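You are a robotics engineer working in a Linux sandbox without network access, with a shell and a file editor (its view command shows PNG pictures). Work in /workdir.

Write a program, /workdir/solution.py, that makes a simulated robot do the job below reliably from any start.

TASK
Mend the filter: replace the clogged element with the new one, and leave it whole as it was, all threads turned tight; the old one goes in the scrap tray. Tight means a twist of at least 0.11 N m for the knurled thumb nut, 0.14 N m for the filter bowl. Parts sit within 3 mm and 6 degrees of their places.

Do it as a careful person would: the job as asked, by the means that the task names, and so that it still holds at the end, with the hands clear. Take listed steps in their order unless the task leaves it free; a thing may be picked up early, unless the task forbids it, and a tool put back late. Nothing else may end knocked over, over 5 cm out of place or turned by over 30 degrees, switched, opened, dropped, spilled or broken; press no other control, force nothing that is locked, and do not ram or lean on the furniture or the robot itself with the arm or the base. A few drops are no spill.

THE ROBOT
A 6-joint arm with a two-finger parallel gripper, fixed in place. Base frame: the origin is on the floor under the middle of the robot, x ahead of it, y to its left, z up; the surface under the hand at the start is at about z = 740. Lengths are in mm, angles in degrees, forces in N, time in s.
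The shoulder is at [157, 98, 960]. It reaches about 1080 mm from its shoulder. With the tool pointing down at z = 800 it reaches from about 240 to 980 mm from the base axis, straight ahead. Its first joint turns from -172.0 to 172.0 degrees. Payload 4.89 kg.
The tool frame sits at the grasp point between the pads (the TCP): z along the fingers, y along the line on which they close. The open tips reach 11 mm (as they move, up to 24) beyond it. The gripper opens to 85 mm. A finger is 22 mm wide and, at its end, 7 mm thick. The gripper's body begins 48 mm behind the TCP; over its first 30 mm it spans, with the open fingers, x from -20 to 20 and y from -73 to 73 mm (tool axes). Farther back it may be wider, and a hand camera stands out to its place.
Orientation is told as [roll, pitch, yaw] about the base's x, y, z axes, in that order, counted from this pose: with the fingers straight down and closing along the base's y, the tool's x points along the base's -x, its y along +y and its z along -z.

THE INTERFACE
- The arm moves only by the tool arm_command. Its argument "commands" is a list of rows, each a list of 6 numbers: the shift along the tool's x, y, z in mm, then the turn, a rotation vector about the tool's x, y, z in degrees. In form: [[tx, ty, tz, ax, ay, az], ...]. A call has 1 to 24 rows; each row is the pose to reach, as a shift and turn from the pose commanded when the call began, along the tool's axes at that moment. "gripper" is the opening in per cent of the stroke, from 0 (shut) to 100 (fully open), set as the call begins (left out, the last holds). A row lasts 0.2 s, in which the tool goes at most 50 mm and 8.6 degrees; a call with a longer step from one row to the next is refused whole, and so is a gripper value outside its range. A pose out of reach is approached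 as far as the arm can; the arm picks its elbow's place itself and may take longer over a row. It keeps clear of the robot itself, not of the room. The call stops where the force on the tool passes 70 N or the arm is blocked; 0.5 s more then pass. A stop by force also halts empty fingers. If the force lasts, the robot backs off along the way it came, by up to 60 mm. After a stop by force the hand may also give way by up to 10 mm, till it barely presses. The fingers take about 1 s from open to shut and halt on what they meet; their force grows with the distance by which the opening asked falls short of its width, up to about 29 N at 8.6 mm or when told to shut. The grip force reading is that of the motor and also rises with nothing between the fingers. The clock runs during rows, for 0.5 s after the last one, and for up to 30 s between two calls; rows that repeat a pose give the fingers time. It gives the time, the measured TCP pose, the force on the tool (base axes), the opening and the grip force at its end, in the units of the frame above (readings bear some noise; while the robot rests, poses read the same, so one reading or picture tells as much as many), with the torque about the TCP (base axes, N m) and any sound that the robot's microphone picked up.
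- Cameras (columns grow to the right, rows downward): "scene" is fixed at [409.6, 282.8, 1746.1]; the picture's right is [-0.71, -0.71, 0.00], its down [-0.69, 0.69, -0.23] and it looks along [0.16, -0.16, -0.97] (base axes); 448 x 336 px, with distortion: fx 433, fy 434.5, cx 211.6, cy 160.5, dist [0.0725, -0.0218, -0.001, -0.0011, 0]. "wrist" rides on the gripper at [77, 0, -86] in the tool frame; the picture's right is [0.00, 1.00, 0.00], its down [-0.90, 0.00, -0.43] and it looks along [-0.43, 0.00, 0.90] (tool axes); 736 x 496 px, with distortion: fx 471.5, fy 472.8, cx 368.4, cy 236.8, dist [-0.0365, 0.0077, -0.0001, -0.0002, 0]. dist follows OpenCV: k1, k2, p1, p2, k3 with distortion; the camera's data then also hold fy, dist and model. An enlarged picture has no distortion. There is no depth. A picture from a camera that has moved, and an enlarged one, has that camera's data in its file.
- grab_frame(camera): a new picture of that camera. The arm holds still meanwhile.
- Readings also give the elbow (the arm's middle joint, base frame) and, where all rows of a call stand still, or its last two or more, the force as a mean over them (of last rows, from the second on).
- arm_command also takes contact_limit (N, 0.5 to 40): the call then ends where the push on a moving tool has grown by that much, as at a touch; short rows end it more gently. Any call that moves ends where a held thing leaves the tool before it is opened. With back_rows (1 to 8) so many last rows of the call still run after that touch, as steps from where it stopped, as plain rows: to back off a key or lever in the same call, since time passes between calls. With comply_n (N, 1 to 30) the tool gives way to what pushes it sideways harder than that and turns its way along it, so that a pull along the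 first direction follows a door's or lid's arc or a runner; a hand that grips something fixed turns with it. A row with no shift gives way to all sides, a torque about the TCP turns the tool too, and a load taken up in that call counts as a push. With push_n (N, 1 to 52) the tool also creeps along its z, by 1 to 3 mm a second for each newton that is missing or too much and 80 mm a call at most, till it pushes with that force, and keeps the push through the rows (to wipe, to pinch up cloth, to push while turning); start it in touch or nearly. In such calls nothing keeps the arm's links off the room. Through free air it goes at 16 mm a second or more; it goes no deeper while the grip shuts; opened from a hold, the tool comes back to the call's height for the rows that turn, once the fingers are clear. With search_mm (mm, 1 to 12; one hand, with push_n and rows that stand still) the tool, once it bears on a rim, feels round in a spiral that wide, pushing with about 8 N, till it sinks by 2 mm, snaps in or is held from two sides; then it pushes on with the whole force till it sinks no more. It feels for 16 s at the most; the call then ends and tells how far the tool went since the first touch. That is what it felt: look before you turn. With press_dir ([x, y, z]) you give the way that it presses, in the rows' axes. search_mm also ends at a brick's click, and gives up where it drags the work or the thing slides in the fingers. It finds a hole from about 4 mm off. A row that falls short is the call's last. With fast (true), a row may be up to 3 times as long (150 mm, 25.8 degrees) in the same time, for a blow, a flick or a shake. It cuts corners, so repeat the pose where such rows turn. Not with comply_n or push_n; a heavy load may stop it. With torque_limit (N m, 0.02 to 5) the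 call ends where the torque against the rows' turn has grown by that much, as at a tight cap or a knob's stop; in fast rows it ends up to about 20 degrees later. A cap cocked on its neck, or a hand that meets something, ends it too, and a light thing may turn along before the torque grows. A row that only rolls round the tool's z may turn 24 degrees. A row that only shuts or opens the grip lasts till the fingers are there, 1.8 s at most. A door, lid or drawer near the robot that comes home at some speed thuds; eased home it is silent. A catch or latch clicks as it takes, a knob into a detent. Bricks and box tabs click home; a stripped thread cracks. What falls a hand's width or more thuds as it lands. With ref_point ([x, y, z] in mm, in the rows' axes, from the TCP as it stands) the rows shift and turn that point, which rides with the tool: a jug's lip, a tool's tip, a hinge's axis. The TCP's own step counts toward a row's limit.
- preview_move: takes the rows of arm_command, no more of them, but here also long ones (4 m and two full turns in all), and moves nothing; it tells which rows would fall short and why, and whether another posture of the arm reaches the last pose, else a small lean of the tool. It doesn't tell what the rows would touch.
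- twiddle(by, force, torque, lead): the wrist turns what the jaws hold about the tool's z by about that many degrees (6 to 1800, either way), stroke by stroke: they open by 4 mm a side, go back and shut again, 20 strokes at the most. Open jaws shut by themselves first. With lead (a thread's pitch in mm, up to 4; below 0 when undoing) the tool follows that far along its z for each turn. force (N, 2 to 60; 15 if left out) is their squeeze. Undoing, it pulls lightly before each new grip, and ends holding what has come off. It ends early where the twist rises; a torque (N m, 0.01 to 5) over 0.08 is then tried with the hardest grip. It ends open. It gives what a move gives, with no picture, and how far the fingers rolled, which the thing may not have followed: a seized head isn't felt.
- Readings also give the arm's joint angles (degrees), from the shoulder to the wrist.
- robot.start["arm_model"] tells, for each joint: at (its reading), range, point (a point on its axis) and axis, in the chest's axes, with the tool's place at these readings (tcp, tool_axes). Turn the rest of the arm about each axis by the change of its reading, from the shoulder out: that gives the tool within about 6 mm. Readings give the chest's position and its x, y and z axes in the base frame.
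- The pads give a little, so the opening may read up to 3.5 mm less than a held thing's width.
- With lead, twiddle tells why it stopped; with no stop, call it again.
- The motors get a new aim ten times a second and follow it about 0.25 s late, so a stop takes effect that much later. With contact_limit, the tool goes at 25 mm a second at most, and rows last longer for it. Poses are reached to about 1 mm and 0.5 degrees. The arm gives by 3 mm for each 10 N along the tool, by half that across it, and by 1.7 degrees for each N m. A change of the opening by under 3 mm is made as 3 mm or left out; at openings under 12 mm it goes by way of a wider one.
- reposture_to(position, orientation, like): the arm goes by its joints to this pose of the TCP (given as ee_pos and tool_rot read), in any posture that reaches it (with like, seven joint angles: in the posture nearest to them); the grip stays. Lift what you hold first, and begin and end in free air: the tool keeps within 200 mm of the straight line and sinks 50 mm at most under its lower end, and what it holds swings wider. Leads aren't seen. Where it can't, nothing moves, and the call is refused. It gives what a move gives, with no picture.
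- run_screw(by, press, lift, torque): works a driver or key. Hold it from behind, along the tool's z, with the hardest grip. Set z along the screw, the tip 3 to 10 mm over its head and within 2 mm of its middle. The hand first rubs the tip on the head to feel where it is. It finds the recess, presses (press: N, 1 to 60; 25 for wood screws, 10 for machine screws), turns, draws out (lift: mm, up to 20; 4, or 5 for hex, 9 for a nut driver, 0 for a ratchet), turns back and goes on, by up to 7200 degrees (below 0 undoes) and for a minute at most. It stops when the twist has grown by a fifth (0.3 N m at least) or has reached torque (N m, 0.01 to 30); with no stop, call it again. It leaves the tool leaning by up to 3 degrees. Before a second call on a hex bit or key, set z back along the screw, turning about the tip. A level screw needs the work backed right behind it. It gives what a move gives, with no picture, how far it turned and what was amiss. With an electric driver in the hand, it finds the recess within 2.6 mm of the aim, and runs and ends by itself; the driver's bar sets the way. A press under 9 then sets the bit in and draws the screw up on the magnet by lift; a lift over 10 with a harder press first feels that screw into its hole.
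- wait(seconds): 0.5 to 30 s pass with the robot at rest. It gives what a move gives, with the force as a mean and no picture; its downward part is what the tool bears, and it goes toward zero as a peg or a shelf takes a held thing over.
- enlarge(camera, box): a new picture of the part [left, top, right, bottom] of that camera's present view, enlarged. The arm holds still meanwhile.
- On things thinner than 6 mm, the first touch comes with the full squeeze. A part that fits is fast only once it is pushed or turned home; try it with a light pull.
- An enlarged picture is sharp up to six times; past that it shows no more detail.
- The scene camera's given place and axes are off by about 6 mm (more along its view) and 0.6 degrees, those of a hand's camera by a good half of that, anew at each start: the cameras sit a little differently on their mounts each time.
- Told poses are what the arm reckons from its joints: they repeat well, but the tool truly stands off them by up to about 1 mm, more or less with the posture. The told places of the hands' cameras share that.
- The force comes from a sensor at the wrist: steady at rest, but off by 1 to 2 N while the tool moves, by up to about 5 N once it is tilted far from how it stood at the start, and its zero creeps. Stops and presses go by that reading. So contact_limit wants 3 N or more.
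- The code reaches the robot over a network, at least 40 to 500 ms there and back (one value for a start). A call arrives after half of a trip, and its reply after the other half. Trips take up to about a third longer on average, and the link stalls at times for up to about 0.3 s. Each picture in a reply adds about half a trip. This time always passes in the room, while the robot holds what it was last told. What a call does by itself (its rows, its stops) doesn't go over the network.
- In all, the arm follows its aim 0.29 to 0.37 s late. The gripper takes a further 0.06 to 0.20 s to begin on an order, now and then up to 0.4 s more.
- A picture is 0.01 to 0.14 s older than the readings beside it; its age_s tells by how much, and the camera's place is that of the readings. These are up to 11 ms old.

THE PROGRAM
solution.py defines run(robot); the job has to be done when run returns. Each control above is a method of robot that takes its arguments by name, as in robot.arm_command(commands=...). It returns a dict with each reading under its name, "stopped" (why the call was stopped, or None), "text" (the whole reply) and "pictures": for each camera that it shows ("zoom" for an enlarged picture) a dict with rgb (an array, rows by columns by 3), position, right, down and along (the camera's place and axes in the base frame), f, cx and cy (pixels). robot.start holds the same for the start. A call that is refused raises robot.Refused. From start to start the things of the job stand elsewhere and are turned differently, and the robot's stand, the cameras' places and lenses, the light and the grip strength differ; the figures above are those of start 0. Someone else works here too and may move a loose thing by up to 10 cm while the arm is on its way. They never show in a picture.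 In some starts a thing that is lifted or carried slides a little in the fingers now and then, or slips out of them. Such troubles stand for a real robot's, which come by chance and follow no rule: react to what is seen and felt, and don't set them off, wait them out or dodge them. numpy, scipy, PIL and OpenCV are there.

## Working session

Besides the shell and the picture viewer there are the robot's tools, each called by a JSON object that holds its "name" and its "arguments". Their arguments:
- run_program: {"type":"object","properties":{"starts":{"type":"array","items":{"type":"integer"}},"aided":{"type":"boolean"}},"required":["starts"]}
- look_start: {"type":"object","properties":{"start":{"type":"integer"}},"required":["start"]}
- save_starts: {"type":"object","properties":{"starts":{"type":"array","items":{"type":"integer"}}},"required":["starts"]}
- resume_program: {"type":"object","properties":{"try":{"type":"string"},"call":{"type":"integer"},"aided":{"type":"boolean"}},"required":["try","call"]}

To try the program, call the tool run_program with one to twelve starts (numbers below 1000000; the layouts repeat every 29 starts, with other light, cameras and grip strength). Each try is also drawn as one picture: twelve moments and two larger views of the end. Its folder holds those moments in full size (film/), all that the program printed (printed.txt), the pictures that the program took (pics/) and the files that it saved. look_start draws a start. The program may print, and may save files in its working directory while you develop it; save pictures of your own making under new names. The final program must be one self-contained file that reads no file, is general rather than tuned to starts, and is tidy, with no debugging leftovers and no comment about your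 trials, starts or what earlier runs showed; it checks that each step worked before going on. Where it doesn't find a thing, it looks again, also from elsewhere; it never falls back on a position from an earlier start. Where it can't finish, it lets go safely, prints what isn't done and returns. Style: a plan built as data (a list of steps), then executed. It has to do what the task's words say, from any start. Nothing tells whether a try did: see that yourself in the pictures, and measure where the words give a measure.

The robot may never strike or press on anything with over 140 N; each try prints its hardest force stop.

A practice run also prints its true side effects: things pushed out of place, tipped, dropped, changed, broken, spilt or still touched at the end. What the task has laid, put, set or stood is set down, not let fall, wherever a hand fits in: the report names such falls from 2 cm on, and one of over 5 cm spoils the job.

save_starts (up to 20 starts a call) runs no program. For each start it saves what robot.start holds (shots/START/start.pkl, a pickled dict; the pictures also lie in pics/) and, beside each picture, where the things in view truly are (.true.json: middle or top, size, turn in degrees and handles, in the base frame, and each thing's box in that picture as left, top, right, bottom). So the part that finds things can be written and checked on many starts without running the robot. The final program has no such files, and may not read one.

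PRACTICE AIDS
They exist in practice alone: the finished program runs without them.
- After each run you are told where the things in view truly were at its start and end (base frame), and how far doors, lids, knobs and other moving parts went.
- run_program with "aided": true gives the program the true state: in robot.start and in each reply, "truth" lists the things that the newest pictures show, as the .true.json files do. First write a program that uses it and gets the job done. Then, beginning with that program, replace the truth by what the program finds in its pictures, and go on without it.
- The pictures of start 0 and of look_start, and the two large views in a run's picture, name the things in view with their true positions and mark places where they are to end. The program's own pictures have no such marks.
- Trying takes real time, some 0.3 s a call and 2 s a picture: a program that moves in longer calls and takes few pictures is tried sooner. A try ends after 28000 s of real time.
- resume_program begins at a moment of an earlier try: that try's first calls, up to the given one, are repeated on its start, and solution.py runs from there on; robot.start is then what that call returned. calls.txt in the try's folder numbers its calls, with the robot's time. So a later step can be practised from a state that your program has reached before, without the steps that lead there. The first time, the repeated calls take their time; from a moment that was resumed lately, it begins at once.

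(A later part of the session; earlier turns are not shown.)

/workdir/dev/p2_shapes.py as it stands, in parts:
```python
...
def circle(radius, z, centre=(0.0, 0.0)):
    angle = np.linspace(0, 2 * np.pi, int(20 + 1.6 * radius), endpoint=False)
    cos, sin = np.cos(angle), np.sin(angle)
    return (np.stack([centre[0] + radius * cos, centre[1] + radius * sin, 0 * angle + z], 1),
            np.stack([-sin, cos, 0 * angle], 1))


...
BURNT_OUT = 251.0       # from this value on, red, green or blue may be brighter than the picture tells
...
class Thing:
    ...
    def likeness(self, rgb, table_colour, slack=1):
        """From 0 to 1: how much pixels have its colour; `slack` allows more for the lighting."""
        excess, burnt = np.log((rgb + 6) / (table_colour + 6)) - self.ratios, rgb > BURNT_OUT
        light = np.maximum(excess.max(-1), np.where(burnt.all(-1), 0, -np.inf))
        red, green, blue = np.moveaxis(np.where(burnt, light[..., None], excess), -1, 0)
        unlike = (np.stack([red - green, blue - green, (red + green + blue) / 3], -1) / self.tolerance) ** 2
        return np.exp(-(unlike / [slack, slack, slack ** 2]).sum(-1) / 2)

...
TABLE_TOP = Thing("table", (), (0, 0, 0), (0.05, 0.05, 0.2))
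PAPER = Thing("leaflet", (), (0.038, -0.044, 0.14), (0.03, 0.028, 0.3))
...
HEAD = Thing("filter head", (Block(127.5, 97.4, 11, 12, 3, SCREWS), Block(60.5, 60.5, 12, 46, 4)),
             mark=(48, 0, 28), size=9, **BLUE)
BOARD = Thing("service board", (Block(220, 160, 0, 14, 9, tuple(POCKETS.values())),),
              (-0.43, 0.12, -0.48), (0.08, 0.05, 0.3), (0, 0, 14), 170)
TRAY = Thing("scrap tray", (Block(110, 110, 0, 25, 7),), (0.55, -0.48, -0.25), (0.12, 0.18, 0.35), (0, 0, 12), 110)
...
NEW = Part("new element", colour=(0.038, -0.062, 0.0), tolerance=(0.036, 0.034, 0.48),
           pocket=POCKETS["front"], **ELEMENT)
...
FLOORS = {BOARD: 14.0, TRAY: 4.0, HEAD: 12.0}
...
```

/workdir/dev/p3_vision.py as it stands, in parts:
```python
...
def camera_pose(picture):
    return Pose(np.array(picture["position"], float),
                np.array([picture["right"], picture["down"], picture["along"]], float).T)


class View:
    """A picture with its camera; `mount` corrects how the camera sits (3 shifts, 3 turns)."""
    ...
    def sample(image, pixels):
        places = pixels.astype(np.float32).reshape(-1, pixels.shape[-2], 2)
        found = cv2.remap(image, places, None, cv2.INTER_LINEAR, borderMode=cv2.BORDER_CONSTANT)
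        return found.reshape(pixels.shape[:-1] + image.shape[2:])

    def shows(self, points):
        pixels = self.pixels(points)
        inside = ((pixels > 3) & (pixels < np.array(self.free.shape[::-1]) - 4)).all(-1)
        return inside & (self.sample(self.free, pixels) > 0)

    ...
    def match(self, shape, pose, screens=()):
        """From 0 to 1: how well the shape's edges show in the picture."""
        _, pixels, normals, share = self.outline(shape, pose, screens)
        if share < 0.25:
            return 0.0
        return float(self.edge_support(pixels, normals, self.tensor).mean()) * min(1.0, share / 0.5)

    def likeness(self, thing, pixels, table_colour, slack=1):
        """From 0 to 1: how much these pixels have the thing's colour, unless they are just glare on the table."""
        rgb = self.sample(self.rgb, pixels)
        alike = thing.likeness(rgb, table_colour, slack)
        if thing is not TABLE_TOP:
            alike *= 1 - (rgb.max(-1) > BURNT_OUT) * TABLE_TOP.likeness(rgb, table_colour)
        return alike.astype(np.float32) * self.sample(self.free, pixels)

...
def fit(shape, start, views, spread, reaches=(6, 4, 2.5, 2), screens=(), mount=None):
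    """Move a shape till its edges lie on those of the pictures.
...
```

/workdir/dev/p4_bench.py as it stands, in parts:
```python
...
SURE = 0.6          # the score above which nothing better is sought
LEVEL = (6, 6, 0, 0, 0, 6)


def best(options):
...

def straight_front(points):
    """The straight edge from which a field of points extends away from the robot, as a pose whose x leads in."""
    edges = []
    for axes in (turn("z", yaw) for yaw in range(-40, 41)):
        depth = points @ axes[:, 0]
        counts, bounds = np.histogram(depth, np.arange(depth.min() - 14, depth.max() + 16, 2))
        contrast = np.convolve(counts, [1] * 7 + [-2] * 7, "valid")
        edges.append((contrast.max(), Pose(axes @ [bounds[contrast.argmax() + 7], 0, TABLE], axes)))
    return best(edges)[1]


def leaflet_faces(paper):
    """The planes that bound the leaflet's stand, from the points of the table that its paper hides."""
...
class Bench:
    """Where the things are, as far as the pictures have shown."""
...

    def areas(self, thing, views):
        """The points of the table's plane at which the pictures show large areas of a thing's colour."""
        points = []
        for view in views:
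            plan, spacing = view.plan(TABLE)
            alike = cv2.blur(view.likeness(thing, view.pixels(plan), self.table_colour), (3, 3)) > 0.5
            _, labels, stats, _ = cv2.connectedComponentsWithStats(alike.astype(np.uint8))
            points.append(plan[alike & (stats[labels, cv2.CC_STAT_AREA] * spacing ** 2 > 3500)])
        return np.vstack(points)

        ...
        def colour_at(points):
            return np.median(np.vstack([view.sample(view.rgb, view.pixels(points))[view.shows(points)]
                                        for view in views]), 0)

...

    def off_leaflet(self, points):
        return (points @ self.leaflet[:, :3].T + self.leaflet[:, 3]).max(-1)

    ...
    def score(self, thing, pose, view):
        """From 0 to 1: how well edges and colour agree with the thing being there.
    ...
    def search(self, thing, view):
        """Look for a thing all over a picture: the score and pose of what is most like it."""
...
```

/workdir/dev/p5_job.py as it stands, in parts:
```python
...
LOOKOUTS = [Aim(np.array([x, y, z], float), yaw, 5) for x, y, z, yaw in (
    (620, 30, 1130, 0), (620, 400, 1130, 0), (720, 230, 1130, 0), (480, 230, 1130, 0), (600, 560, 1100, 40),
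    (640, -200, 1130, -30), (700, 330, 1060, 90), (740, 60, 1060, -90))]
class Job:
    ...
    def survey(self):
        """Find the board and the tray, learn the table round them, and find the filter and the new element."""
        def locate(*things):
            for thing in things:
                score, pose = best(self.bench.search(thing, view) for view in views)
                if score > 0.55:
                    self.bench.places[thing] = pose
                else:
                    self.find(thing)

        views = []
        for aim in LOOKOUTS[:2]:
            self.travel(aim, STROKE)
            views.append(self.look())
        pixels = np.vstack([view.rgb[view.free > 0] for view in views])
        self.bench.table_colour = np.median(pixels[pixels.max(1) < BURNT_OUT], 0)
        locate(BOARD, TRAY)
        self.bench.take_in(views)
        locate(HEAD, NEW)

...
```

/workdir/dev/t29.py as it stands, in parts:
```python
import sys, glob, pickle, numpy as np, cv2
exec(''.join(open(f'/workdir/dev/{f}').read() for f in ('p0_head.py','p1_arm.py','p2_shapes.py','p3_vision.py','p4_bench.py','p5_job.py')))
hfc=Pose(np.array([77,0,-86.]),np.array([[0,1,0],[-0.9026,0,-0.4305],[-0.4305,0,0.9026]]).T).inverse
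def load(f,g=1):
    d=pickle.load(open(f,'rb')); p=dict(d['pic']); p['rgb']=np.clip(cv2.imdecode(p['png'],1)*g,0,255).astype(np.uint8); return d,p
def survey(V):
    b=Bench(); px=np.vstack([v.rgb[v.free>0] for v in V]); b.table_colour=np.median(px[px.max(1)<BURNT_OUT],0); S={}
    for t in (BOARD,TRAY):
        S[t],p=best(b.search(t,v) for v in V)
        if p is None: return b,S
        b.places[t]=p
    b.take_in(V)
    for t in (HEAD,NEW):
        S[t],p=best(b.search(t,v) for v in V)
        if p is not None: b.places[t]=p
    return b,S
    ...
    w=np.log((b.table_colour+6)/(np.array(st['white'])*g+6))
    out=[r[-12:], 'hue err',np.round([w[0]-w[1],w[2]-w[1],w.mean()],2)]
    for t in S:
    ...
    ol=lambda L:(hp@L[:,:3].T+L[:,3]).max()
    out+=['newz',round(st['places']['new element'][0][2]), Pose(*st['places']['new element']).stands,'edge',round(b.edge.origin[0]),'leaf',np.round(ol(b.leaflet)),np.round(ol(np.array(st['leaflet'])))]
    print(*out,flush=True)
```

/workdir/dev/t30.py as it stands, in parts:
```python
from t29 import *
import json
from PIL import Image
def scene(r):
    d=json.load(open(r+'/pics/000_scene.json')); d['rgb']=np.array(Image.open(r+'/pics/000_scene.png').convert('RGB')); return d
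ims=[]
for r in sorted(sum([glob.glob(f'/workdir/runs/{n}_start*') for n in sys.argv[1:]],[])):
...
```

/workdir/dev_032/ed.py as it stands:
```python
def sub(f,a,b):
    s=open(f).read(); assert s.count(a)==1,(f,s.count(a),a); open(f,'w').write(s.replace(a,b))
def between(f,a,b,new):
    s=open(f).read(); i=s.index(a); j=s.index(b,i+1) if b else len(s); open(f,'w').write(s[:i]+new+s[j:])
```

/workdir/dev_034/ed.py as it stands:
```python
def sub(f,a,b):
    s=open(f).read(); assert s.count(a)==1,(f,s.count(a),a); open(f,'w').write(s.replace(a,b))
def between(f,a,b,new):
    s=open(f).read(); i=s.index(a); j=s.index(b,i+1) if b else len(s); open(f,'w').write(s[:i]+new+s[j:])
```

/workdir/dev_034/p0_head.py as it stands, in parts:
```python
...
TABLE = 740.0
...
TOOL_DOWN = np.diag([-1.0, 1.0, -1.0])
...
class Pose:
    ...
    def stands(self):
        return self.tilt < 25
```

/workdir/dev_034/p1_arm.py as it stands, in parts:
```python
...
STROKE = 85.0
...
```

View /workdir/pics/m.png

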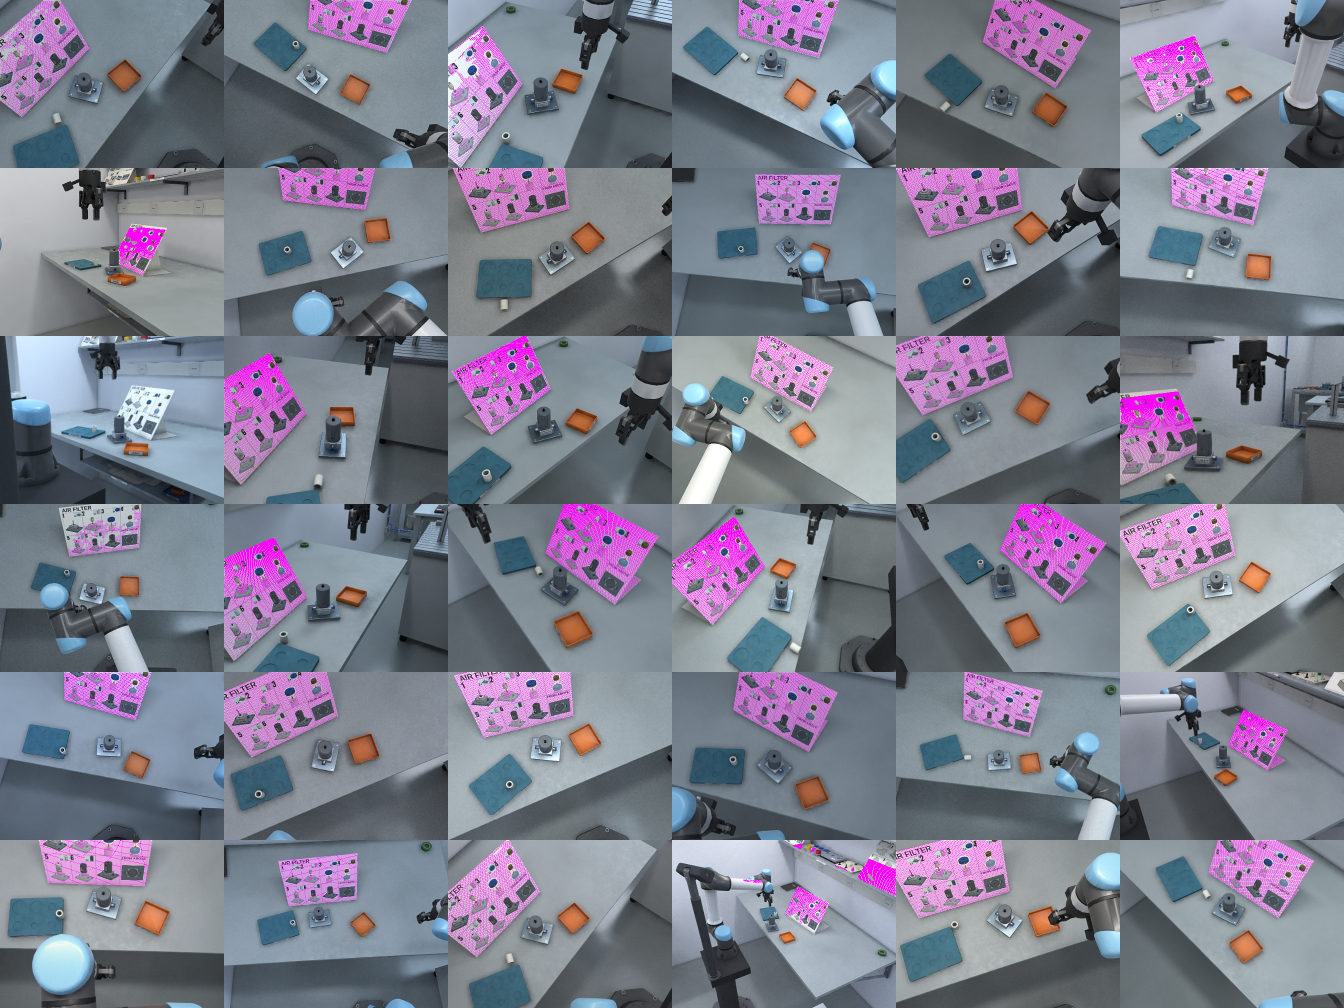

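```bash
cd /workdir/dev; cat > e4.py <<'EOF'
from ed import sub, between
between('p4_bench.py', '    def areas(self', '    def off_leaflet', '''    def guess_table_colour(self, views):
        """Take the pictures' middling colour for the table's; if it is burnt out, that of what is pale but is not."""
        pixels = np.vstack([view.rgb[view.free > 0] for view in views])
        if np.median(pixels, 0).max() > BURNT_OUT:
            pixels = pixels[(pixels.max(1) < BURNT_OUT) & (pixels.min(1) > 160)]
        self.table_colour = np.median(pixels, 0)

    def take_in(self, views, overview):
        """Learn the table's colour round the board and the tray, its front edge, and where the leaflet stands.

        Where white is too bright for the hand camera, the board tells the colour and the overview the leaflet.
        """
        board = self.places[BOARD]
        bare = np.vstack([self.places[thing](circle(0.5 * thing.size + 60, 0)[0]) for thing in (BOARD, TRAY)])
        self.table_colour = colour_at(bare, views)
        if self.table_colour.max() > BURNT_OUT:
            self.table_colour = (colour_at(board(circle(55, FLOORS[BOARD])[0]), views) + 6) / np.exp(BOARD.ratios) - 6
        self.edge = straight_front(areas(TABLE_TOP, views, self.table_colour))
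        if (self.table_colour * np.exp(PAPER.ratios)).min() > PAPER_LIMIT:
            views = [overview]
        paper = areas(PAPER, views, colour_at(bare, views))
        paper = paper[np.abs(paper[:, 0] - board.origin[0] - 400) < 400]
        if len(paper):
            self.leaflet = leaflet_faces(paper)

''')
sub('p4_bench.py', '''def straight_front(points):''', '''def colour_at(points, views):
    return np.median(np.vstack([view.sample(view.rgb, view.pixels(points))[view.shows(points)] for view in views]), 0)


def areas(thing, views, table_colour):
    """The points of the table's plane at which the pictures show large areas of a thing's colour."""
    points = []
    for view in views:
        plan, spacing = view.plan(TABLE)
        alike = cv2.blur(view.likeness(thing, view.pixels(plan), table_colour), (3, 3)) > 0.5
        _, labels, stats, _ = cv2.connectedComponentsWithStats(alike.astype(np.uint8))
        points.append(plan[alike & (stats[labels, cv2.CC_STAT_AREA] * spacing ** 2 > 3500)])
    return np.vstack(points)


def straight_front(points):''')
sub('p4_bench.py', "LEVEL = (6, 6, 0, 0, 0, 6)\n", "LEVEL = (6, 6, 0, 0, 0, 6)\nPAPER_LIMIT = 9999\n")
sub('p5_job.py', '''        pixels = np.vstack([view.rgb[view.free > 0] for view in views])
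        self.bench.table_colour = np.median(pixels[pixels.max(1) < BURNT_OUT], 0)
        locate(BOARD, TRAY)
        self.bench.take_in(views)
''', '''        self.bench.guess_table_colour(views)
        locate(BOARD, TRAY)
        self.bench.take_in(views, overview)
''')
sub('p5_job.py', '''        views = []
        for aim in LOOKOUTS[:2]:''', '''        views, overview = [], View(self.robot.start["pictures"]["scene"], np.zeros(6), self.arm.hand, STROKE)
        for aim in LOOKOUTS[:2]:''')
sub('t29.py', "px=np.vstack([v.rgb[v.free>0] for v in V]); b.table_colour=np.median(px[px.max(1)<BURNT_OUT],0)", "b.guess_table_colour(V)")
sub('t29.py', "def survey(V):", """import json
from PIL import Image
def scene(r):
    d=json.load(open(r+'/pics/000_scene.json')); d['rgb']=np.array(Image.open(r+'/pics/000_scene.png').convert('RGB')); return View(d,np.zeros(6),Pose(np.array([520,-270,1057.]),TOOL_DOWN),85)
def survey(V,O):""")
sub('t29.py', "b.take_in(V)", "b.take_in(V,O)")
sub('t29.py', "survey(V)\n", "survey(V,scene(r))\n")
sub('t29.py', "out=[r[-12:], 'hue err',np.round([w[0]-w[1],w[2]-w[1],w.mean()],2)]", "out=[r[-3:], np.round(b.table_colour).astype(int)]")
sub('t29.py', "'newz',round(st['places']['new element'][0][2]), Pose(*st['places']['new element']).stands,", "")
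EOF
python e4.py
(python t29.py 205 028 032 > /tmp/a.txt 2>&1 &  python t29.py 222 028 032 > /tmp/b.txt 2>&1; wait); paste <(sed 's/boar.*elem//' /tmp/a.txt) <(sed 's/boar.*elem//' /tmp/b.txt)
```

```text
124 [186 205 222]  0.98/0 edge 494 leaf 141.0 139.0	124 [201 222 241]  0.98/0 edge 494 leaf inf 139.0
125 [193 203 217]  0.76/0 edge 511 leaf 192.0 192.0	125 [208 219 235]  0.63/4 edge 511 leaf 190.0 192.0
126 [196 207 210]  0.96/0 edge 610 leaf 174.0 174.0	126 [213 224 228]  0.93/0 edge 610 leaf inf 174.0
127 [186 209 219]  0.96/0 edge 609 leaf 95.0 95.0	127 [201 226 237]  0.95/0 edge 609 leaf inf 95.0
128 [193 208 212]  0.98/0 edge 496 leaf 100.0 101.0	128 [209 225 230]  0.98/0 edge 496 leaf 262.0 101.0
129 [197 208 209]  0.81/0 edge 560 leaf 123.0 123.0	129 [214 225 227]  0.81/0 edge 560 leaf 312.0 123.0
130 [170 210 234]  0.98/0 edge 495 leaf 241.0 239.0	130 [156 193 219]  0.98/0 edge 496 leaf 249.0 239.0
131 [191 206 217]  0.89/0 edge 512 leaf 126.0 126.0	131 [206 223 234]  0.81/0 edge 512 leaf 211.0 126.0
132 [193 207 213]  0.82/0 edge 516 leaf 109.0 109.0	132 [209 224 231]  0.82/3 edge 516 leaf 274.0 109.0
133 [197 208 209]  0.85/0 edge 503 leaf 195.0 194.0	133 [214 225 226]  0.85/0 edge 503 leaf 196.0 194.0
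134 [195 204 215]  0.98/0 edge 497 leaf 135.0 135.0	134 [211 221 233]  0.98/0 edge 497 leaf 134.0 135.0
135 [202 207 205]  0.75/0 edge 608 leaf 111.0 111.0	135 [219 224 222]  0.75/0 edge 608 leaf 111.0 111.0
150 [186 205 223]  0.98/0 edge 508 leaf 194.0 192.0	150 [201 222 242]  0.97/0 edge 508 leaf inf 192.0
151 [198 205 211]  0.98/0 edge 559 leaf 140.0 139.0	151 [214 222 229]  0.97/3 edge 559 leaf 310.0 139.0
152 [193 206 215]  0.98/0 edge 504 leaf 127.0 127.0	152 [209 223 233]  0.98/0 edge 504 leaf 126.0 127.0
153 [182 203 229]  0.98/0 edge 495 leaf 148.0 142.0	153 [197 220 248]  0.98/0 edge 495 leaf 150.0 142.0
154 [193 204 216]  0.85/0 edge 507 leaf 192.0 192.0	154 [209 221 234]  0.85/0 edge 507 leaf 190.0 192.0
155 [195 205 213]  0.97/0 edge 605 leaf 171.0 171.0	155 [211 222 231]  0.96/0 edge 605 leaf 173.0 171.0
156 [192 207 215]  0.97/0 edge 608 leaf 93.0 93.0	156 [208 224 233]  0.97/0 edge 608 leaf 281.0 93.0
157 [187 205 222]  0.98/0 edge 497 leaf 100.0 100.0	157 [202 222 241]  0.98/0 edge 497 leaf 100.0 100.0
158 [187 207 220]  0.79/0 edge 558 leaf 120.0 120.0	158 [203 224 238]  0.80/0 edge 558 leaf inf 120.0
159 [191 207 215]  0.98/0 edge 494 leaf 236.0 234.0	159 [207 225 233]  0.98/0 edge 494 leaf inf 234.0
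160 [194 208 211]  0.80/0 edge 510 leaf 126.0 125.0	160 [210 225 228]  0.84/1 edge 510 leaf 290.0 125.0
161 [174 205 234]  0.81/0 edge 510 leaf 109.0 108.0	161 [191 223 259]  0.81/5 edge 510 leaf 122.0 108.0
```

```bash
cd /workdir/dev; cat > e5.py <<'EOF'
from ed import sub, between
sub('p4_bench.py', "PAPER_LIMIT = 9999\n", "GLARING = 212.0     # beside a table as bright as this, white paper is burnt out\n")
sub('p4_bench.py', '''        self.table_colour = colour_at(bare, views)
        if self.table_colour.max() > BURNT_OUT:
''', '''        self.table_colour = shown = colour_at(bare, views)
        if shown.max() > BURNT_OUT:
''')
sub('p4_bench.py', "        if (self.table_colour * np.exp(PAPER.ratios)).min() > PAPER_LIMIT:\n", "        if shown.mean() > GLARING:\n")
EOF
python e5.py
(python t29.py 240 028 032 > /tmp/a.txt 2>&1 &  python t29.py 285 028 032 > /tmp/b.txt 2>&1; wait); paste <(sed 's/\[.*elem//' /tmp/a.txt) <(sed 's/\[.*\]//;s/tray.*head//' /tmp/b.txt)
(python t29.py 0 023 026 > /tmp/a.txt 2>&1 &  python t29.py 0 028 032 > /tmp/b.txt 2>&1; wait); cat /tmp/a.txt /tmp/b.txt | awk '/!!/ || ($NF-$(NF-1))^2>9'; cat /tmp/a.txt /tmp/b.txt | wc -l
```

```text
124  0.97/3 edge 499 leaf inf 139.0	124  boar 0.84/0  0.76/0 elem 0.96/0 edge 494 leaf inf 139.0
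125  0.70/1 edge 511 leaf 239.0 192.0	125  boar 0.80/0  0.72/1 elem 0.61/7 edge 511 leaf 236.0 192.0
126  0.89/0 edge 610 leaf 162.0 174.0	126  boar 0.71/0  0.78/0 elem 0.49/248!! edge 612 leaf 162.0 174.0
127  0.91/18!! edge 609 leaf 101.0 95.0	127  boar 0.73/0  0.76/0 elem 0.66/18!! edge 608 leaf 101.0 95.0
128  0.97/0 edge 496 leaf 114.0 101.0	128  boar 0.86/0  0.83/0 elem 0.90/0 edge 496 leaf 114.0 101.0
129  0.68/2 edge 560 leaf 103.0 123.0	129  boar 0.87/0  0.78/0 elem 0.51/9!! edge 560 leaf 103.0 123.0
130  0.98/0 edge 496 leaf 243.0 239.0	130  boar 0.81/0  0.83/0 elem 0.98/8 edge 496 leaf 243.0 239.0
131  0.87/0 edge 512 leaf 144.0 126.0	131  boar 0.90/0  0.79/2 elem 0.64/0 edge 512 leaf 144.0 126.0
132  0.73/7 edge 516 leaf 116.0 109.0	132  boar 0.89/1  0.82/4 elem 0.66/15!! edge 515 leaf 116.0 109.0
133  0.85/0 edge 503 leaf 187.0 194.0	133  boar 0.89/1  0.77/0 elem 0.50/6 edge 505 leaf 187.0 194.0
134  0.98/0 edge 497 leaf 122.0 135.0	134  boar 0.85/0  0.77/0 elem 0.88/3 edge 497 leaf 122.0 135.0
135  0.72/0 edge 608 leaf 122.0 111.0	135  boar 0.81/0  0.79/0 elem 0.44/16!! edge 607 leaf 122.0 111.0
150  0.97/0 edge 508 leaf 211.0 192.0	150  boar 0.86/0  0.74/1 elem 0.62/19!! edge 508 leaf 211.0 192.0
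151  0.97/3 edge 559 leaf 137.0 139.0	151  boar 0.83/0  0.78/0 elem 0.87/0 edge 559 leaf 137.0 139.0
152  0.98/0 edge 504 leaf 138.0 127.0	152  boar 0.89/0  0.78/0 elem 0.95/0 edge 504 leaf 138.0 127.0
153  0.98/0 edge 498 leaf 138.0 142.0	153  boar 0.86/0  0.79/1 elem 0.97/0 edge 495 leaf 138.0 142.0
154  0.69/3 edge 508 leaf 200.0 192.0	154  boar 0.89/0  0.75/0 elem 0.65/6 edge 508 leaf 200.0 192.0
155  0.94/0 edge 605 leaf 266.0 171.0	155  boar 0.70/0  0.76/0 elem 0.57/477!! edge 604 leaf 266.0 171.0
156  0.97/0 edge 608 leaf 104.0 93.0	156  boar 0.82/0  0.78/0 elem 0.95/0 edge 608 leaf 104.0 93.0
157  0.97/0 edge 497 leaf 86.0 100.0	157  boar 0.89/0  0.82/2 elem 0.58/0 edge 497 leaf 86.0 100.0
158  0.62/4 edge 558 leaf 124.0 120.0	158  boar 0.85/1  0.78/0 elem 0.51/4 edge 552 leaf 124.0 120.0
159  0.98/2 edge 494 leaf 244.0 234.0	159  boar 0.89/0  0.83/0 elem 0.92/0 edge 494 leaf 244.0 234.0
160  0.69/0 edge 510 leaf 120.0 125.0	160  boar 0.89/0  0.75/1 elem 0.57/0 edge 510 leaf 120.0 125.0
161  0.81/5 edge 512 leaf 125.0 108.0	161  boar 0.88/0  0.84/5 elem 0.44/18!! edge 512 leaf 125.0 108.0
103 [141 153 161] boar 0.75/0 tray 0.98/0 head 0.77/0 elem 0.86/376!! edge 515 leaf 119.0 119.0
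48
```

```bash
cd /workdir/dev; python - <<'EOF'
from t29 import *
D=[]
for r in sorted(sum([glob.glob(f'/workdir/runs/{n}_start*') for n in ('023','026','028','032')],[])):
    F=sorted(glob.glob(r+'/snap_*survey-_survey.pkl'))[:2]
    st=pickle.load(open(sorted(glob.glob(r+'/state_*'))[1],'rb'))
    L=[load(f) for f in F]; V=[View(p,np.zeros(6),camera_pose(p)@hfc,85) for d,p in L]
    P=areas(PAPER,V,np.array(st['white']))
    D.append([P[:,0].min()-st['places'][n][0][0] for n in ('service board','scrap tray')]+[P[:,0].max()-st['places']['service board'][0][0]])
    if r.endswith('103'): print(r, st['places']['new element'][0], L[1][0]['T'].get('new element',{}).get('centre'))
D=np.array(D); print(np.sort(D[:,0])[:8].round(), np.sort(D[:,1])[:8].round(), D[:,2].max())
EOF
```

```text
/workdir/runs/026_start103 [885.27469411  60.20384029 754.01192702] [717.0, 379.0, 754.0]
[123. 125. 132. 132. 133. 134. 135. 135.] [103. 105. 114. 114. 124. 124. 130. 131.] 531.5052255675156
```

```bash
cd /workdir/dev; python - <<'EOF'
from ed import sub
sub('p4_bench.py', '''        paper = paper[np.abs(paper[:, 0] - board.origin[0] - 400) < 400]
''', '''        behind = paper[:, 0] - board.origin[0]
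        paper = paper[(behind > 0) & (behind < 800)]
''')
EOF
cd ..; ./mk.sh spy.py; awk 'length>120{print FILENAME": "FNR": "length}' dev/p*.py
```

```text
1733 ../solution.py
```

{"name": "run_program", "arguments": {"starts": [173,146,1062], "aided": true}}

```text
start 173: the program ran to its end; ended at 1667 s after 904 calls; force stops 0; side effects: none; picture: runs/043_start173/film.png
truly, at the start (base frame, mm): filter head middle [750.0, 185.0, 796.0], turned -112.0 degrees; new element middle [784.0, 389.0, 773.0], turned 151.0 degrees; filter bowl middle [750.0, 185.0, 833.0], turned -112.0 degrees; bowl guard middle [750.0, 185.0, 828.0], turned -112.0 degrees; clogged element middle [750.0, 185.0, 815.0], turned -112.0 degrees; scrap tray top [758.0, 11.0, 744.0], turned -110.0 degrees; scrap tray middle [758.0, 11.0, 752.0], turned -110.0 degrees
truly, at the end (base frame, mm): filter head middle [750.0, 185.0, 796.0], turned -112.0 degrees; new element middle [739.0, 387.0, 771.0], turned 152.0 degrees; baffle disc middle [787.0, 477.0, 757.0], turned -142.0 degrees; knurled thumb nut middle [812.0, 417.0, 758.0], turned 176.0 degrees; filter bowl middle [712.0, 451.0, 801.0], turned -37.0 degrees; bowl guard middle [761.0, 541.0, 794.0], turned -112.0 degrees; clogged element middle [758.0, 11.0, 763.0], turned -112.0 degrees; scrap tray top [758.0, 11.0, 744.0], turned -110.0 degrees; scrap tray middle [758.0, 11.0, 752.0], turned -110.0 degrees
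stand the new element ready: the new element cannot be kept in sight
fit the new element: the new element cannot be kept in sight
fit the new element: the new element cannot be kept in sight
fit the new element: the new element cannot be kept in sight
fit the new element: the new element cannot be kept in sight
fit the new element: the new element cannot be kept in sight
fit the new element: the new element cannot be kept in sight
fit the new element: the new element cannot be kept in sight
fit the new element: the new element cannot be kept in sight
fit the new element: the new element cannot be kept in sight
Not done: fit the new element; fit the baffle; screw the thumb nut tight; screw the bowl tight; push the guard home; take the hand away

start 146: the program ran to its end; ended at 733 s after 330 calls; force stops 0; side effects: none; picture: runs/043_start146/film.png
truly, at the start (base frame, mm): filter head middle [707.0, 168.0, 796.0], turned -80.0 degrees; new element middle [733.0, 416.0, 773.0], turned 15.0 degrees; filter bowl middle [707.0, 168.0, 833.0], turned -80.0 degrees; bowl guard middle [707.0, 168.0, 828.0], turned -80.0 degrees; clogged element middle [707.0, 168.0, 815.0], turned -80.0 degrees; scrap tray top [710.0, -13.0, 744.0], turned -128.0 degrees; scrap tray middle [710.0, -13.0, 752.0], turned -128.0 degrees; filter service board middle [727.0, 439.0, 747.0], turned -63.0 degrees
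truly, at the end (base frame, mm): filter head middle [707.0, 167.0, 796.0], turned -80.0 degrees; knurled thumb nut middle [707.0, 167.0, 851.0], turned -10.0 degrees; filter bowl middle [707.0, 167.0, 833.0], turned 163.0 degrees; bowl guard middle [707.0, 167.0, 828.0], turned -80.0 degrees; clogged element middle [710.0, -13.0, 763.0], turned -79.0 degrees; scrap tray top [710.0, -13.0, 744.0], turned -128.0 degrees; scrap tray middle [710.0, -13.0, 752.0], turned -128.0 degrees
The filter is mended.

start 1062: the program ran to its end; ended at 849 s after 394 calls; force stops 0; side effects: none; picture: runs/043_start1062/film.png
truly, at the start (base frame, mm): filter head middle [656.0, 169.0, 796.0], turned -117.0 degrees; new element middle [635.0, 319.0, 773.0], turned -62.0 degrees; baffle disc middle [656.0, 169.0, 839.0], turned -117.0 degrees; filter bowl middle [656.0, 169.0, 833.0], turned -117.0 degrees; bowl guard middle [656.0, 169.0, 828.0], turned -117.0 degrees; clogged element middle [656.0, 169.0, 815.0], turned -117.0 degrees; scrap tray top [584.0, -52.0, 744.0], turned -103.0 degrees; filter service board middle [605.0, 385.0, 747.0], turned -90.0 degrees
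truly, at the end (base frame, mm): filter head middle [656.0, 169.0, 796.0], turned -117.0 degrees; new element middle [656.0, 168.0, 815.0], turned -8.0 degrees; knurled thumb nut middle [656.0, 169.0, 851.0], turned 167.0 degrees; filter bowl middle [656.0, 169.0, 833.0], turned 133.0 degrees; bowl guard middle [656.0, 169.0, 828.0], turned -117.0 degrees; clogged element middle [583.0, -52.0, 763.0], turned -117.0 degrees; scrap tray top [584.0, -52.0, 744.0], turned -103.0 degrees; scrap tray middle [584.0, -52.0, 752.0], turned -103.0 degrees; air filter leaflet middle [890.0, 157.0, 873.0], turned -87.0 degrees
stand the new element ready: it slipped out of the fingers
unscrew the thumb nut: it slipped out of the fingers
The filter is mended.
```

```bash
cd /workdir; L=runs/043_start173/log.txt; grep -n "=====" $L | cut -c1-80; awk '/===== stand the new/{f=1} f{print; if(++n>62)exit}' $L | grep -v "^ *[0-9]* t[0-9]" | cut -c1-150; echo ...; awk '/===== fit the new/{f=1} f{print; if(++n>30)exit}' $L | cut -c1-150; sed -n 1,12p dev/t15.py
```

```text
7: ===== look over the bench at call 0 cpu 0 mount [0. 0. 0. 0. 0. 0.]
21: ===== measure the filter at call 4 cpu 4 mount [0. 0. 0. 0. 0. 0.]
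35: ===== stand the new element ready at call 13 cpu 5 mount [  2.53  -0.54 -12.
183: ===== pull off the guard at call 94 cpu 21 mount [  2.53  -0.54 -12.    -0.
221: ===== unscrew the bowl at call 113 cpu 22 mount [  2.53  -0.54 -12.    -0.2
289: ===== unscrew the thumb nut at call 151 cpu 24 mount [  2.53  -0.54 -12.   
379: ===== lift off the baffle at call 207 cpu 25 mount [  2.53  -0.54 -12.    -
426: ===== put the clogged element in the scrap tray at call 225 cpu 28 mount [ 
465: ===== fit the new element at call 245 cpu 29 mount [  2.53  -0.54 -12.    -
1617: ===== put aside what is held at call 903 cpu 179 mount [  2.53  -0.54 -12.
1618: ===== let go at call 903 cpu 179 mount [  2.53  -0.54 -12.    -0.22  -0.07
1619: ===== take the hand away at call 903 cpu 179 mount [  2.53  -0.54 -12.    
 ===== stand the new element ready at call 13 cpu 5 mount [  2.53  -0.54 -12.    -0.22  -0.07   0.06]
  15 PIC make_ready-new_line_up
 < sight service board True [750.4 461.9 740.0 tilt 0 yaw -68] 0.90
  < search new element (0.84 [788.1 386.1 740.0 tilt 0 yaw 0])
 < sight new element True [788.1 386.1 740.0 tilt 0 yaw 0] 0.84
 > pick_up new element
   17 PIC make_ready-new_line_up
  < sight new element True [787.3 389.0 740.0 tilt 0 yaw 0] 0.84
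  < best_grasp <787.2 388.8 778.1 y0 p0.0> 7.64
   19 PIC make_ready-new_approach
   < search new element (0.76 [783.7 388.9 754.0 tilt 0 yaw -0])
  < sight new element True [783.7 388.9 754.0 tilt 0 yaw -0] 0.76
        TRUE new element 783 389 773 yaw 151 tilt 0
        TRUE new element 783 389 798 yaw 151 tilt 0
        HOLD new element [ 0.6 -0.2 19.3] tilt 0
 > set_down .
  > carry <738.9 386.6 814.6 y0 p0.5>
         TRUE new element 738 387 809 yaw 151 tilt 1
        TRUE new element 738 387 795 yaw 151 tilt 1
   26 PIC make_ready-new_leave
   < measure_grasp new element 0.35 0.03 38.78 lean 0.52 match 0.86
        TRUE new element 739 387 787 yaw 151 tilt 1
        TRUE new element 738 387 778 yaw 151 tilt 1
        TRUE new element 739 387 771 yaw 151 tilt 1
        TRUE new element 739 387 771 yaw 152 tilt 0
   33 PIC make_ready-new_line_up
   < search new element (0.29 [954.5 382.9 754.0 tilt 90 yaw -73])
  < sight new element False [738.3 386.8 752.2 tilt 1 yaw -0] 0.29
  > find new element [738.3 386.8 752.2 tilt 1 yaw -0]
    35 PIC make_ready-new_find
   < search new element (0.27 [954.4 382.9 754.1 tilt 90 yaw -72])
    37 PIC make_ready-new_find
   < search new element (0.17 [738.4 386.5 754.0 tilt 0 yaw 0])
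    39 PIC make_ready-new_find
   < search new element (0.37 [687.9 171.7 766.0 tilt 90 yaw -27])
    41 PIC make_ready-new_find
   < search new element (0.54 [736.8 387.3 754.0 tilt 0 yaw -0])
   43 PIC make_ready-new_line_up
   < search new element (0.16 [738.1 386.9 754.0 tilt 0 yaw 0])
  < sight new element False [736.8 387.3 754.0 tilt 0 yaw -0] 0.76
  > find new element [736.8 387.3 754.0 tilt 0 yaw -0]
    45 PIC make_ready-new_find
...
 ===== fit the new element at call 245 cpu 29 mount [  2.53  -0.54 -12.    -0.22  -0.07   0.06]
 > pick_up new element
  246 t473 737.1 386.6 917.9 r 0.0 0.0 0.2 F 0.1 -0.3 0.1 T 0.0 w 85.2
   247 PIC put_on-new_line_up
   < search new element (0.28 [954.3 382.4 754.0 tilt 90 yaw -74])
  < sight new element False [738.8 387.0 754.0 tilt 0 yaw 0] 0.26
  > find new element [738.8 387.0 754.0 tilt 0 yaw 0]
   248 t474 738.0 387.0 950.6 r 0.0 0.0 0.2 F 0.1 0.0 -0.3 T -0.02 w 85.2
    249 PIC put_on-new_find
   < search new element (0.35 [954.7 380.5 754.0 tilt 90 yaw -79])
   250 t478 738.5 386.9 1040.2 r 0.0 -0.3 69.9 F 0.1 -0.3 -0.1 T 0.0 w 85.2
    251 PIC put_on-new_find
   < search new element (0.22 [613.0 484.0 754.0 tilt 90 yaw 12])
   252 t483 738.6 387.1 1040.4 r -0.1 0.0 -70.1 F 0.1 0.0 -0.1 T 0.0 w 85.2
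    253 PIC put_on-new_find
   < search new element (0.34 [723.1 250.3 754.0 tilt 90 yaw -24])
   254 t487 620.2 29.5 1130.1 r 0.0 4.9 0.1 F 0.2 -0.2 0.7 T 0.0 w 85.2
    255 PIC put_on-new_find
   < search new element (0.53 [736.4 387.0 754.0 tilt 0 yaw -0])
  256 t490 736.5 387.8 916.8 r 0.1 0.1 -0.1 F 0.0 -0.4 0.3 T 0.01 w 85.2
   257 PIC put_on-new_line_up
   < search new element (0.16 [738.2 386.9 754.0 tilt 0 yaw -0])
  < sight new element False [736.4 387.0 754.0 tilt 0 yaw -0] 0.73
  > find new element [736.4 387.0 754.0 tilt 0 yaw -0]
   258 t492 736.1 385.7 950.1 r 0.2 0.0 -0.1 F 0.4 -0.4 0.0 T -0.03 w 85.2
    259 PIC put_on-new_find
   < search new element (0.23 [724.2 616.8 754.0 tilt 90 yaw -25])
   260 t496 736.5 386.9 1039.8 r -0.1 0.0 70.1 F 0.3 -0.2 0.2 T 0.01 w 85.2
    261 PIC put_on-new_find
   < search new element (0.27 [738.6 386.4 754.0 tilt 0 yaw -0])
   262 t501 736.5 387.1 1040.1 r -0.3 0.0 -70.1 F -0.1 -0.3 0.3 T 0.0 w 85.2
from v1 import *
def full(run,n,z=1): 
    v=load(run,n); return crop(v,0,0,736,496,z)
if __name__=='__main__':
    sheet([full('024_start'+a.split(':')[0],int(a.split(':')[1])) if a.count(':')==1 else full(a.split(':')[0]+'_start'+a.split(':')[1],int(a.split(':')[2])) for a in sys.argv[1:]],3,width=2200)
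```

```bash
cd /workdir/dev; python - <<'EOF'
from t29 import *
ims=[]
for n in (17,33,41,43,247,251):
    d,p=load(glob.glob(f'/workdir/runs/043_start173/snap_{n:03d}*')[0]); st=d['state']
    v=View(p,st['mount'],camera_pose(p)@Pose(*st['hfc']),85)
    t=np.array(d['T']['new element']['centre']); pose=Pose(t-NEW.middle)
    b=Bench(); b.table_colour=st['white']
    pose=fit(NEW.shape,pose,[v],(2,2,1,.3,.3,0))
    c=v.pixels(t).round().astype(int); x0,y0=np.clip(c-90,0,[556,316])
    px=np.stack(np.meshgrid(np.arange(x0,x0+180),np.arange(y0,y0+180)),-1).astype(float)
    lk=v.likeness(NEW,px,b.table_colour)
    print(n,'edges',round(v.match(NEW.shape,pose),2),'score',round(b.score(NEW,pose,v),2),np.round(st['white']))
    ims.append(np.vstack([p['rgb'][y0:y0+180,x0:x0+180],np.dstack([lk*255]*3).astype(np.uint8)]))
Image.fromarray(np.hstack(ims)).resize((1440,480)).save('/workdir/pics/m.png')
EOF
```

```text
17 edges 0.98 score 0.19 [278. 293. 312.]
33 edges 0.98 score 0.25 [278. 293. 312.]
41 edges 0.9 score 0.9 [278. 293. 312.]
43 edges 0.98 score 0.26 [278. 293. 312.]
247 edges 0.98 score 0.27 [278. 293. 312.]
251 edges 0.92 score 0.21 [278. 293. 312.]
```

View /workdir/pics/m.png

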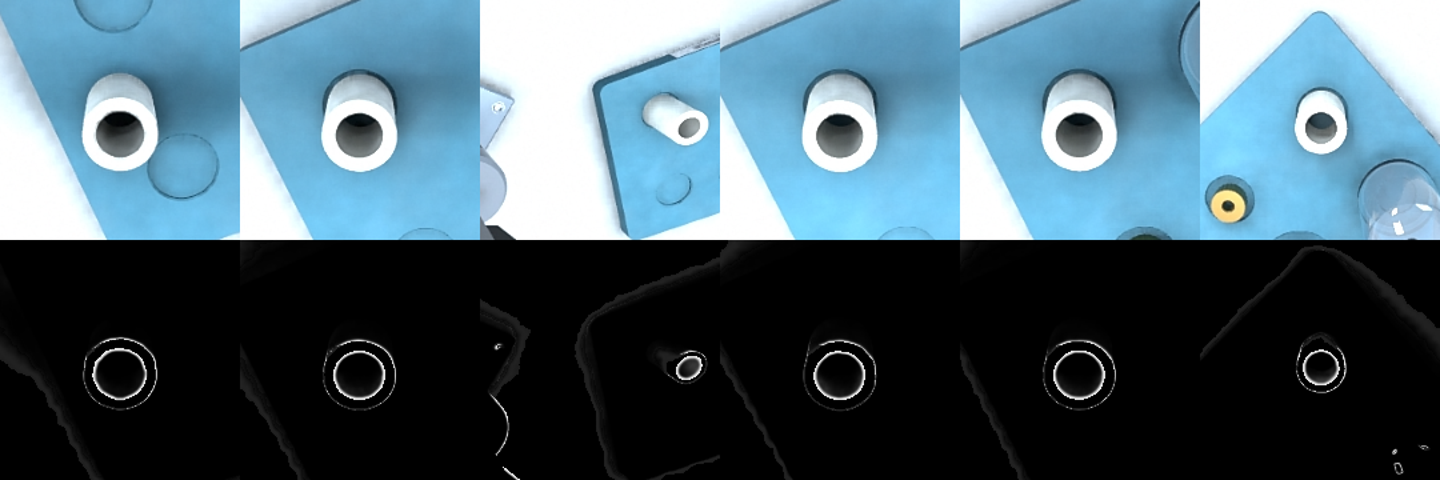

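```bash
cd /workdir/dev; python - <<'EOF'
from ed import sub
sub('p3_vision.py', '''how much these pixels have the thing's colour, unless they are just glare on the table."""''', '''how much these pixels have the thing's colour; what may be glare on the table counts less."""''')
sub('p3_vision.py', "alike *= 1 - (rgb.max(-1)", "alike *= 1 - 0.6 * (rgb.max(-1)")
EOF
cat > t31.py <<'EOF'
from t29 import *
for n in (15,17,33,35,37,39,41,43,247,251,253):
    d,p=load(glob.glob(f'/workdir/runs/043_start173/snap_{n:03d}*')[0]); st=d['state']
    v=View(p,st['mount'],camera_pose(p)@Pose(*st['hfc']),85)
    t=np.array(d['T']['new element']['centre']); pose=Pose(t-NEW.middle)
    b=Bench(); b.table_colour=st['white']; b.leaflet=st['leaflet']; b.edge=Pose(np.array([612,0,740.]))
    b.places={t_:Pose(*st['places'][t_.name]) for t_ in (BOARD,TRAY,HEAD)}
    pose=fit(NEW.shape,pose,[v],(2,2,1,.3,.3,0)); s,q=b.search(NEW,v)
    print(n,'edges',round(v.match(NEW.shape,pose),2),'score',round(b.score(NEW,pose,v),2),'search',round(s,2),np.round(q(NEW.middle)-t), np.round(v.sample(v.rgb,v.pixels(pose(np.array([[-14,0,15.],[-14,0,30]]))))))
EOF
python t31.py | tr -d '\n' | sed 's/\]\]/\n/g'
(python t29.py 240 028 032 > /tmp/a.txt 2>&1 &  python t29.py 285 028 032 > /tmp/b.txt 2>&1; wait); paste <(sed 's/\[.*elem//' /tmp/a.txt) <(sed 's/\[.*elem//' /tmp/b.txt)
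```

```text
15 edges 0.95 score 0.62 search 0.19 [  44. -172.  -19.] [[148. 169. 182.] [167. 188. 199.
17 edges 0.98 score 0.91 search 0.25 [-15. -63. -19.] [[161. 183. 195.] [174. 196. 208.
33 edges 0.98 score 0.88 search 0.49 [193.  38. -17.] [[163. 183. 193.] [182. 204. 213.
35 edges 0.99 score 0.91 search 0.5 [  74. -217.   -5.] [[151. 168. 178.] [171. 191. 199.
37 edges 0.94 score 0.94 search 0.94 [-1. -1.  2.] [[151. 175. 188.] [184. 198. 205.
39 edges 0.98 score 0.98 search 0.54 [ -35. -232.  -17.] [[134. 157. 170.] [178. 194. 203.
41 edges 0.9 score 0.9 search 0.9 [-2.  0.  2.] [[170. 195. 208.] [187. 214. 224.
43 edges 0.98 score 0.89 search 0.28 [-70.   1. -17.] [[174. 194. 205.] [194. 215. 225.
247 edges 0.98 score 0.88 search 0.4 [ 77. 146.  -3.] [[166. 184. 194.] [183. 203. 212.
251 edges 0.92 score 0.92 search 0.92 [-1. -0.  2.] [[155. 181. 194.] [182. 197. 205.
253 edges 0.98 score 0.98 search 0.33 [ -65. -392.  -17.] [[134. 159. 171.] [159. 174. 181.
124  0.97/3 edge 499 leaf inf 139.0	124  0.95/3 edge 494 leaf inf 139.0
125  0.79/0 edge 511 leaf 239.0 192.0	125  0.59/488!! edge 511 leaf 236.0 192.0
126  0.89/0 edge 610 leaf 162.0 174.0	126  0.87/0 edge 612 leaf 162.0 174.0
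127  0.91/18!! edge 609 leaf 101.0 95.0	127  0.87/17!! edge 608 leaf 101.0 95.0
128  0.97/0 edge 496 leaf 114.0 101.0	128  0.90/0 edge 496 leaf 114.0 101.0
129  0.79/0 edge 560 leaf 103.0 123.0	129  0.65/393!! edge 560 leaf 103.0 123.0
130  0.98/0 edge 496 leaf 243.0 239.0	130  0.94/0 edge 496 leaf 243.0 239.0
131  0.68/2 edge 512 leaf 144.0 126.0	131  0.61/717!! edge 512 leaf 144.0 126.0
132  0.84/0 edge 516 leaf 116.0 109.0	132  0.37/246!! edge 515 leaf 116.0 109.0
133  0.85/0 edge 503 leaf 187.0 194.0	133  0.86/0 edge 505 leaf 187.0 194.0
134  0.98/0 edge 497 leaf 122.0 135.0	134  0.97/0 edge 497 leaf 122.0 135.0
135  0.63/332!! edge 608 leaf 122.0 111.0	135  0.52/193!! edge 607 leaf 122.0 111.0
150  0.97/0 edge 508 leaf 211.0 192.0	150  0.61/363!! edge 508 leaf 211.0 192.0
151  0.97/3 edge 559 leaf 137.0 139.0	151  0.93/3 edge 559 leaf 137.0 139.0
152  0.98/0 edge 504 leaf 138.0 127.0	152  0.98/2 edge 504 leaf 138.0 127.0
153  0.98/0 edge 498 leaf 138.0 142.0	153  0.85/2 edge 495 leaf 138.0 142.0
154  0.86/0 edge 508 leaf 200.0 192.0	154  0.58/3 edge 508 leaf 200.0 192.0
155  0.94/0 edge 605 leaf 266.0 171.0	155  0.87/0 edge 604 leaf 266.0 171.0
156  0.97/0 edge 608 leaf 104.0 93.0	156  0.95/0 edge 608 leaf 104.0 93.0
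157  0.97/0 edge 497 leaf 86.0 100.0	157  0.93/0 edge 497 leaf 86.0 100.0
158  0.80/1 edge 558 leaf 124.0 120.0	158  0.73/244!! edge 552 leaf 124.0 120.0
159  0.98/0 edge 494 leaf 244.0 234.0	159  0.92/0 edge 494 leaf 244.0 234.0
160  0.69/0 edge 510 leaf 120.0 125.0	160  0.45/197!! edge 510 leaf 120.0 125.0
161  0.81/5 edge 512 leaf 125.0 108.0	161  0.51/139!! edge 512 leaf 125.0 108.0
```

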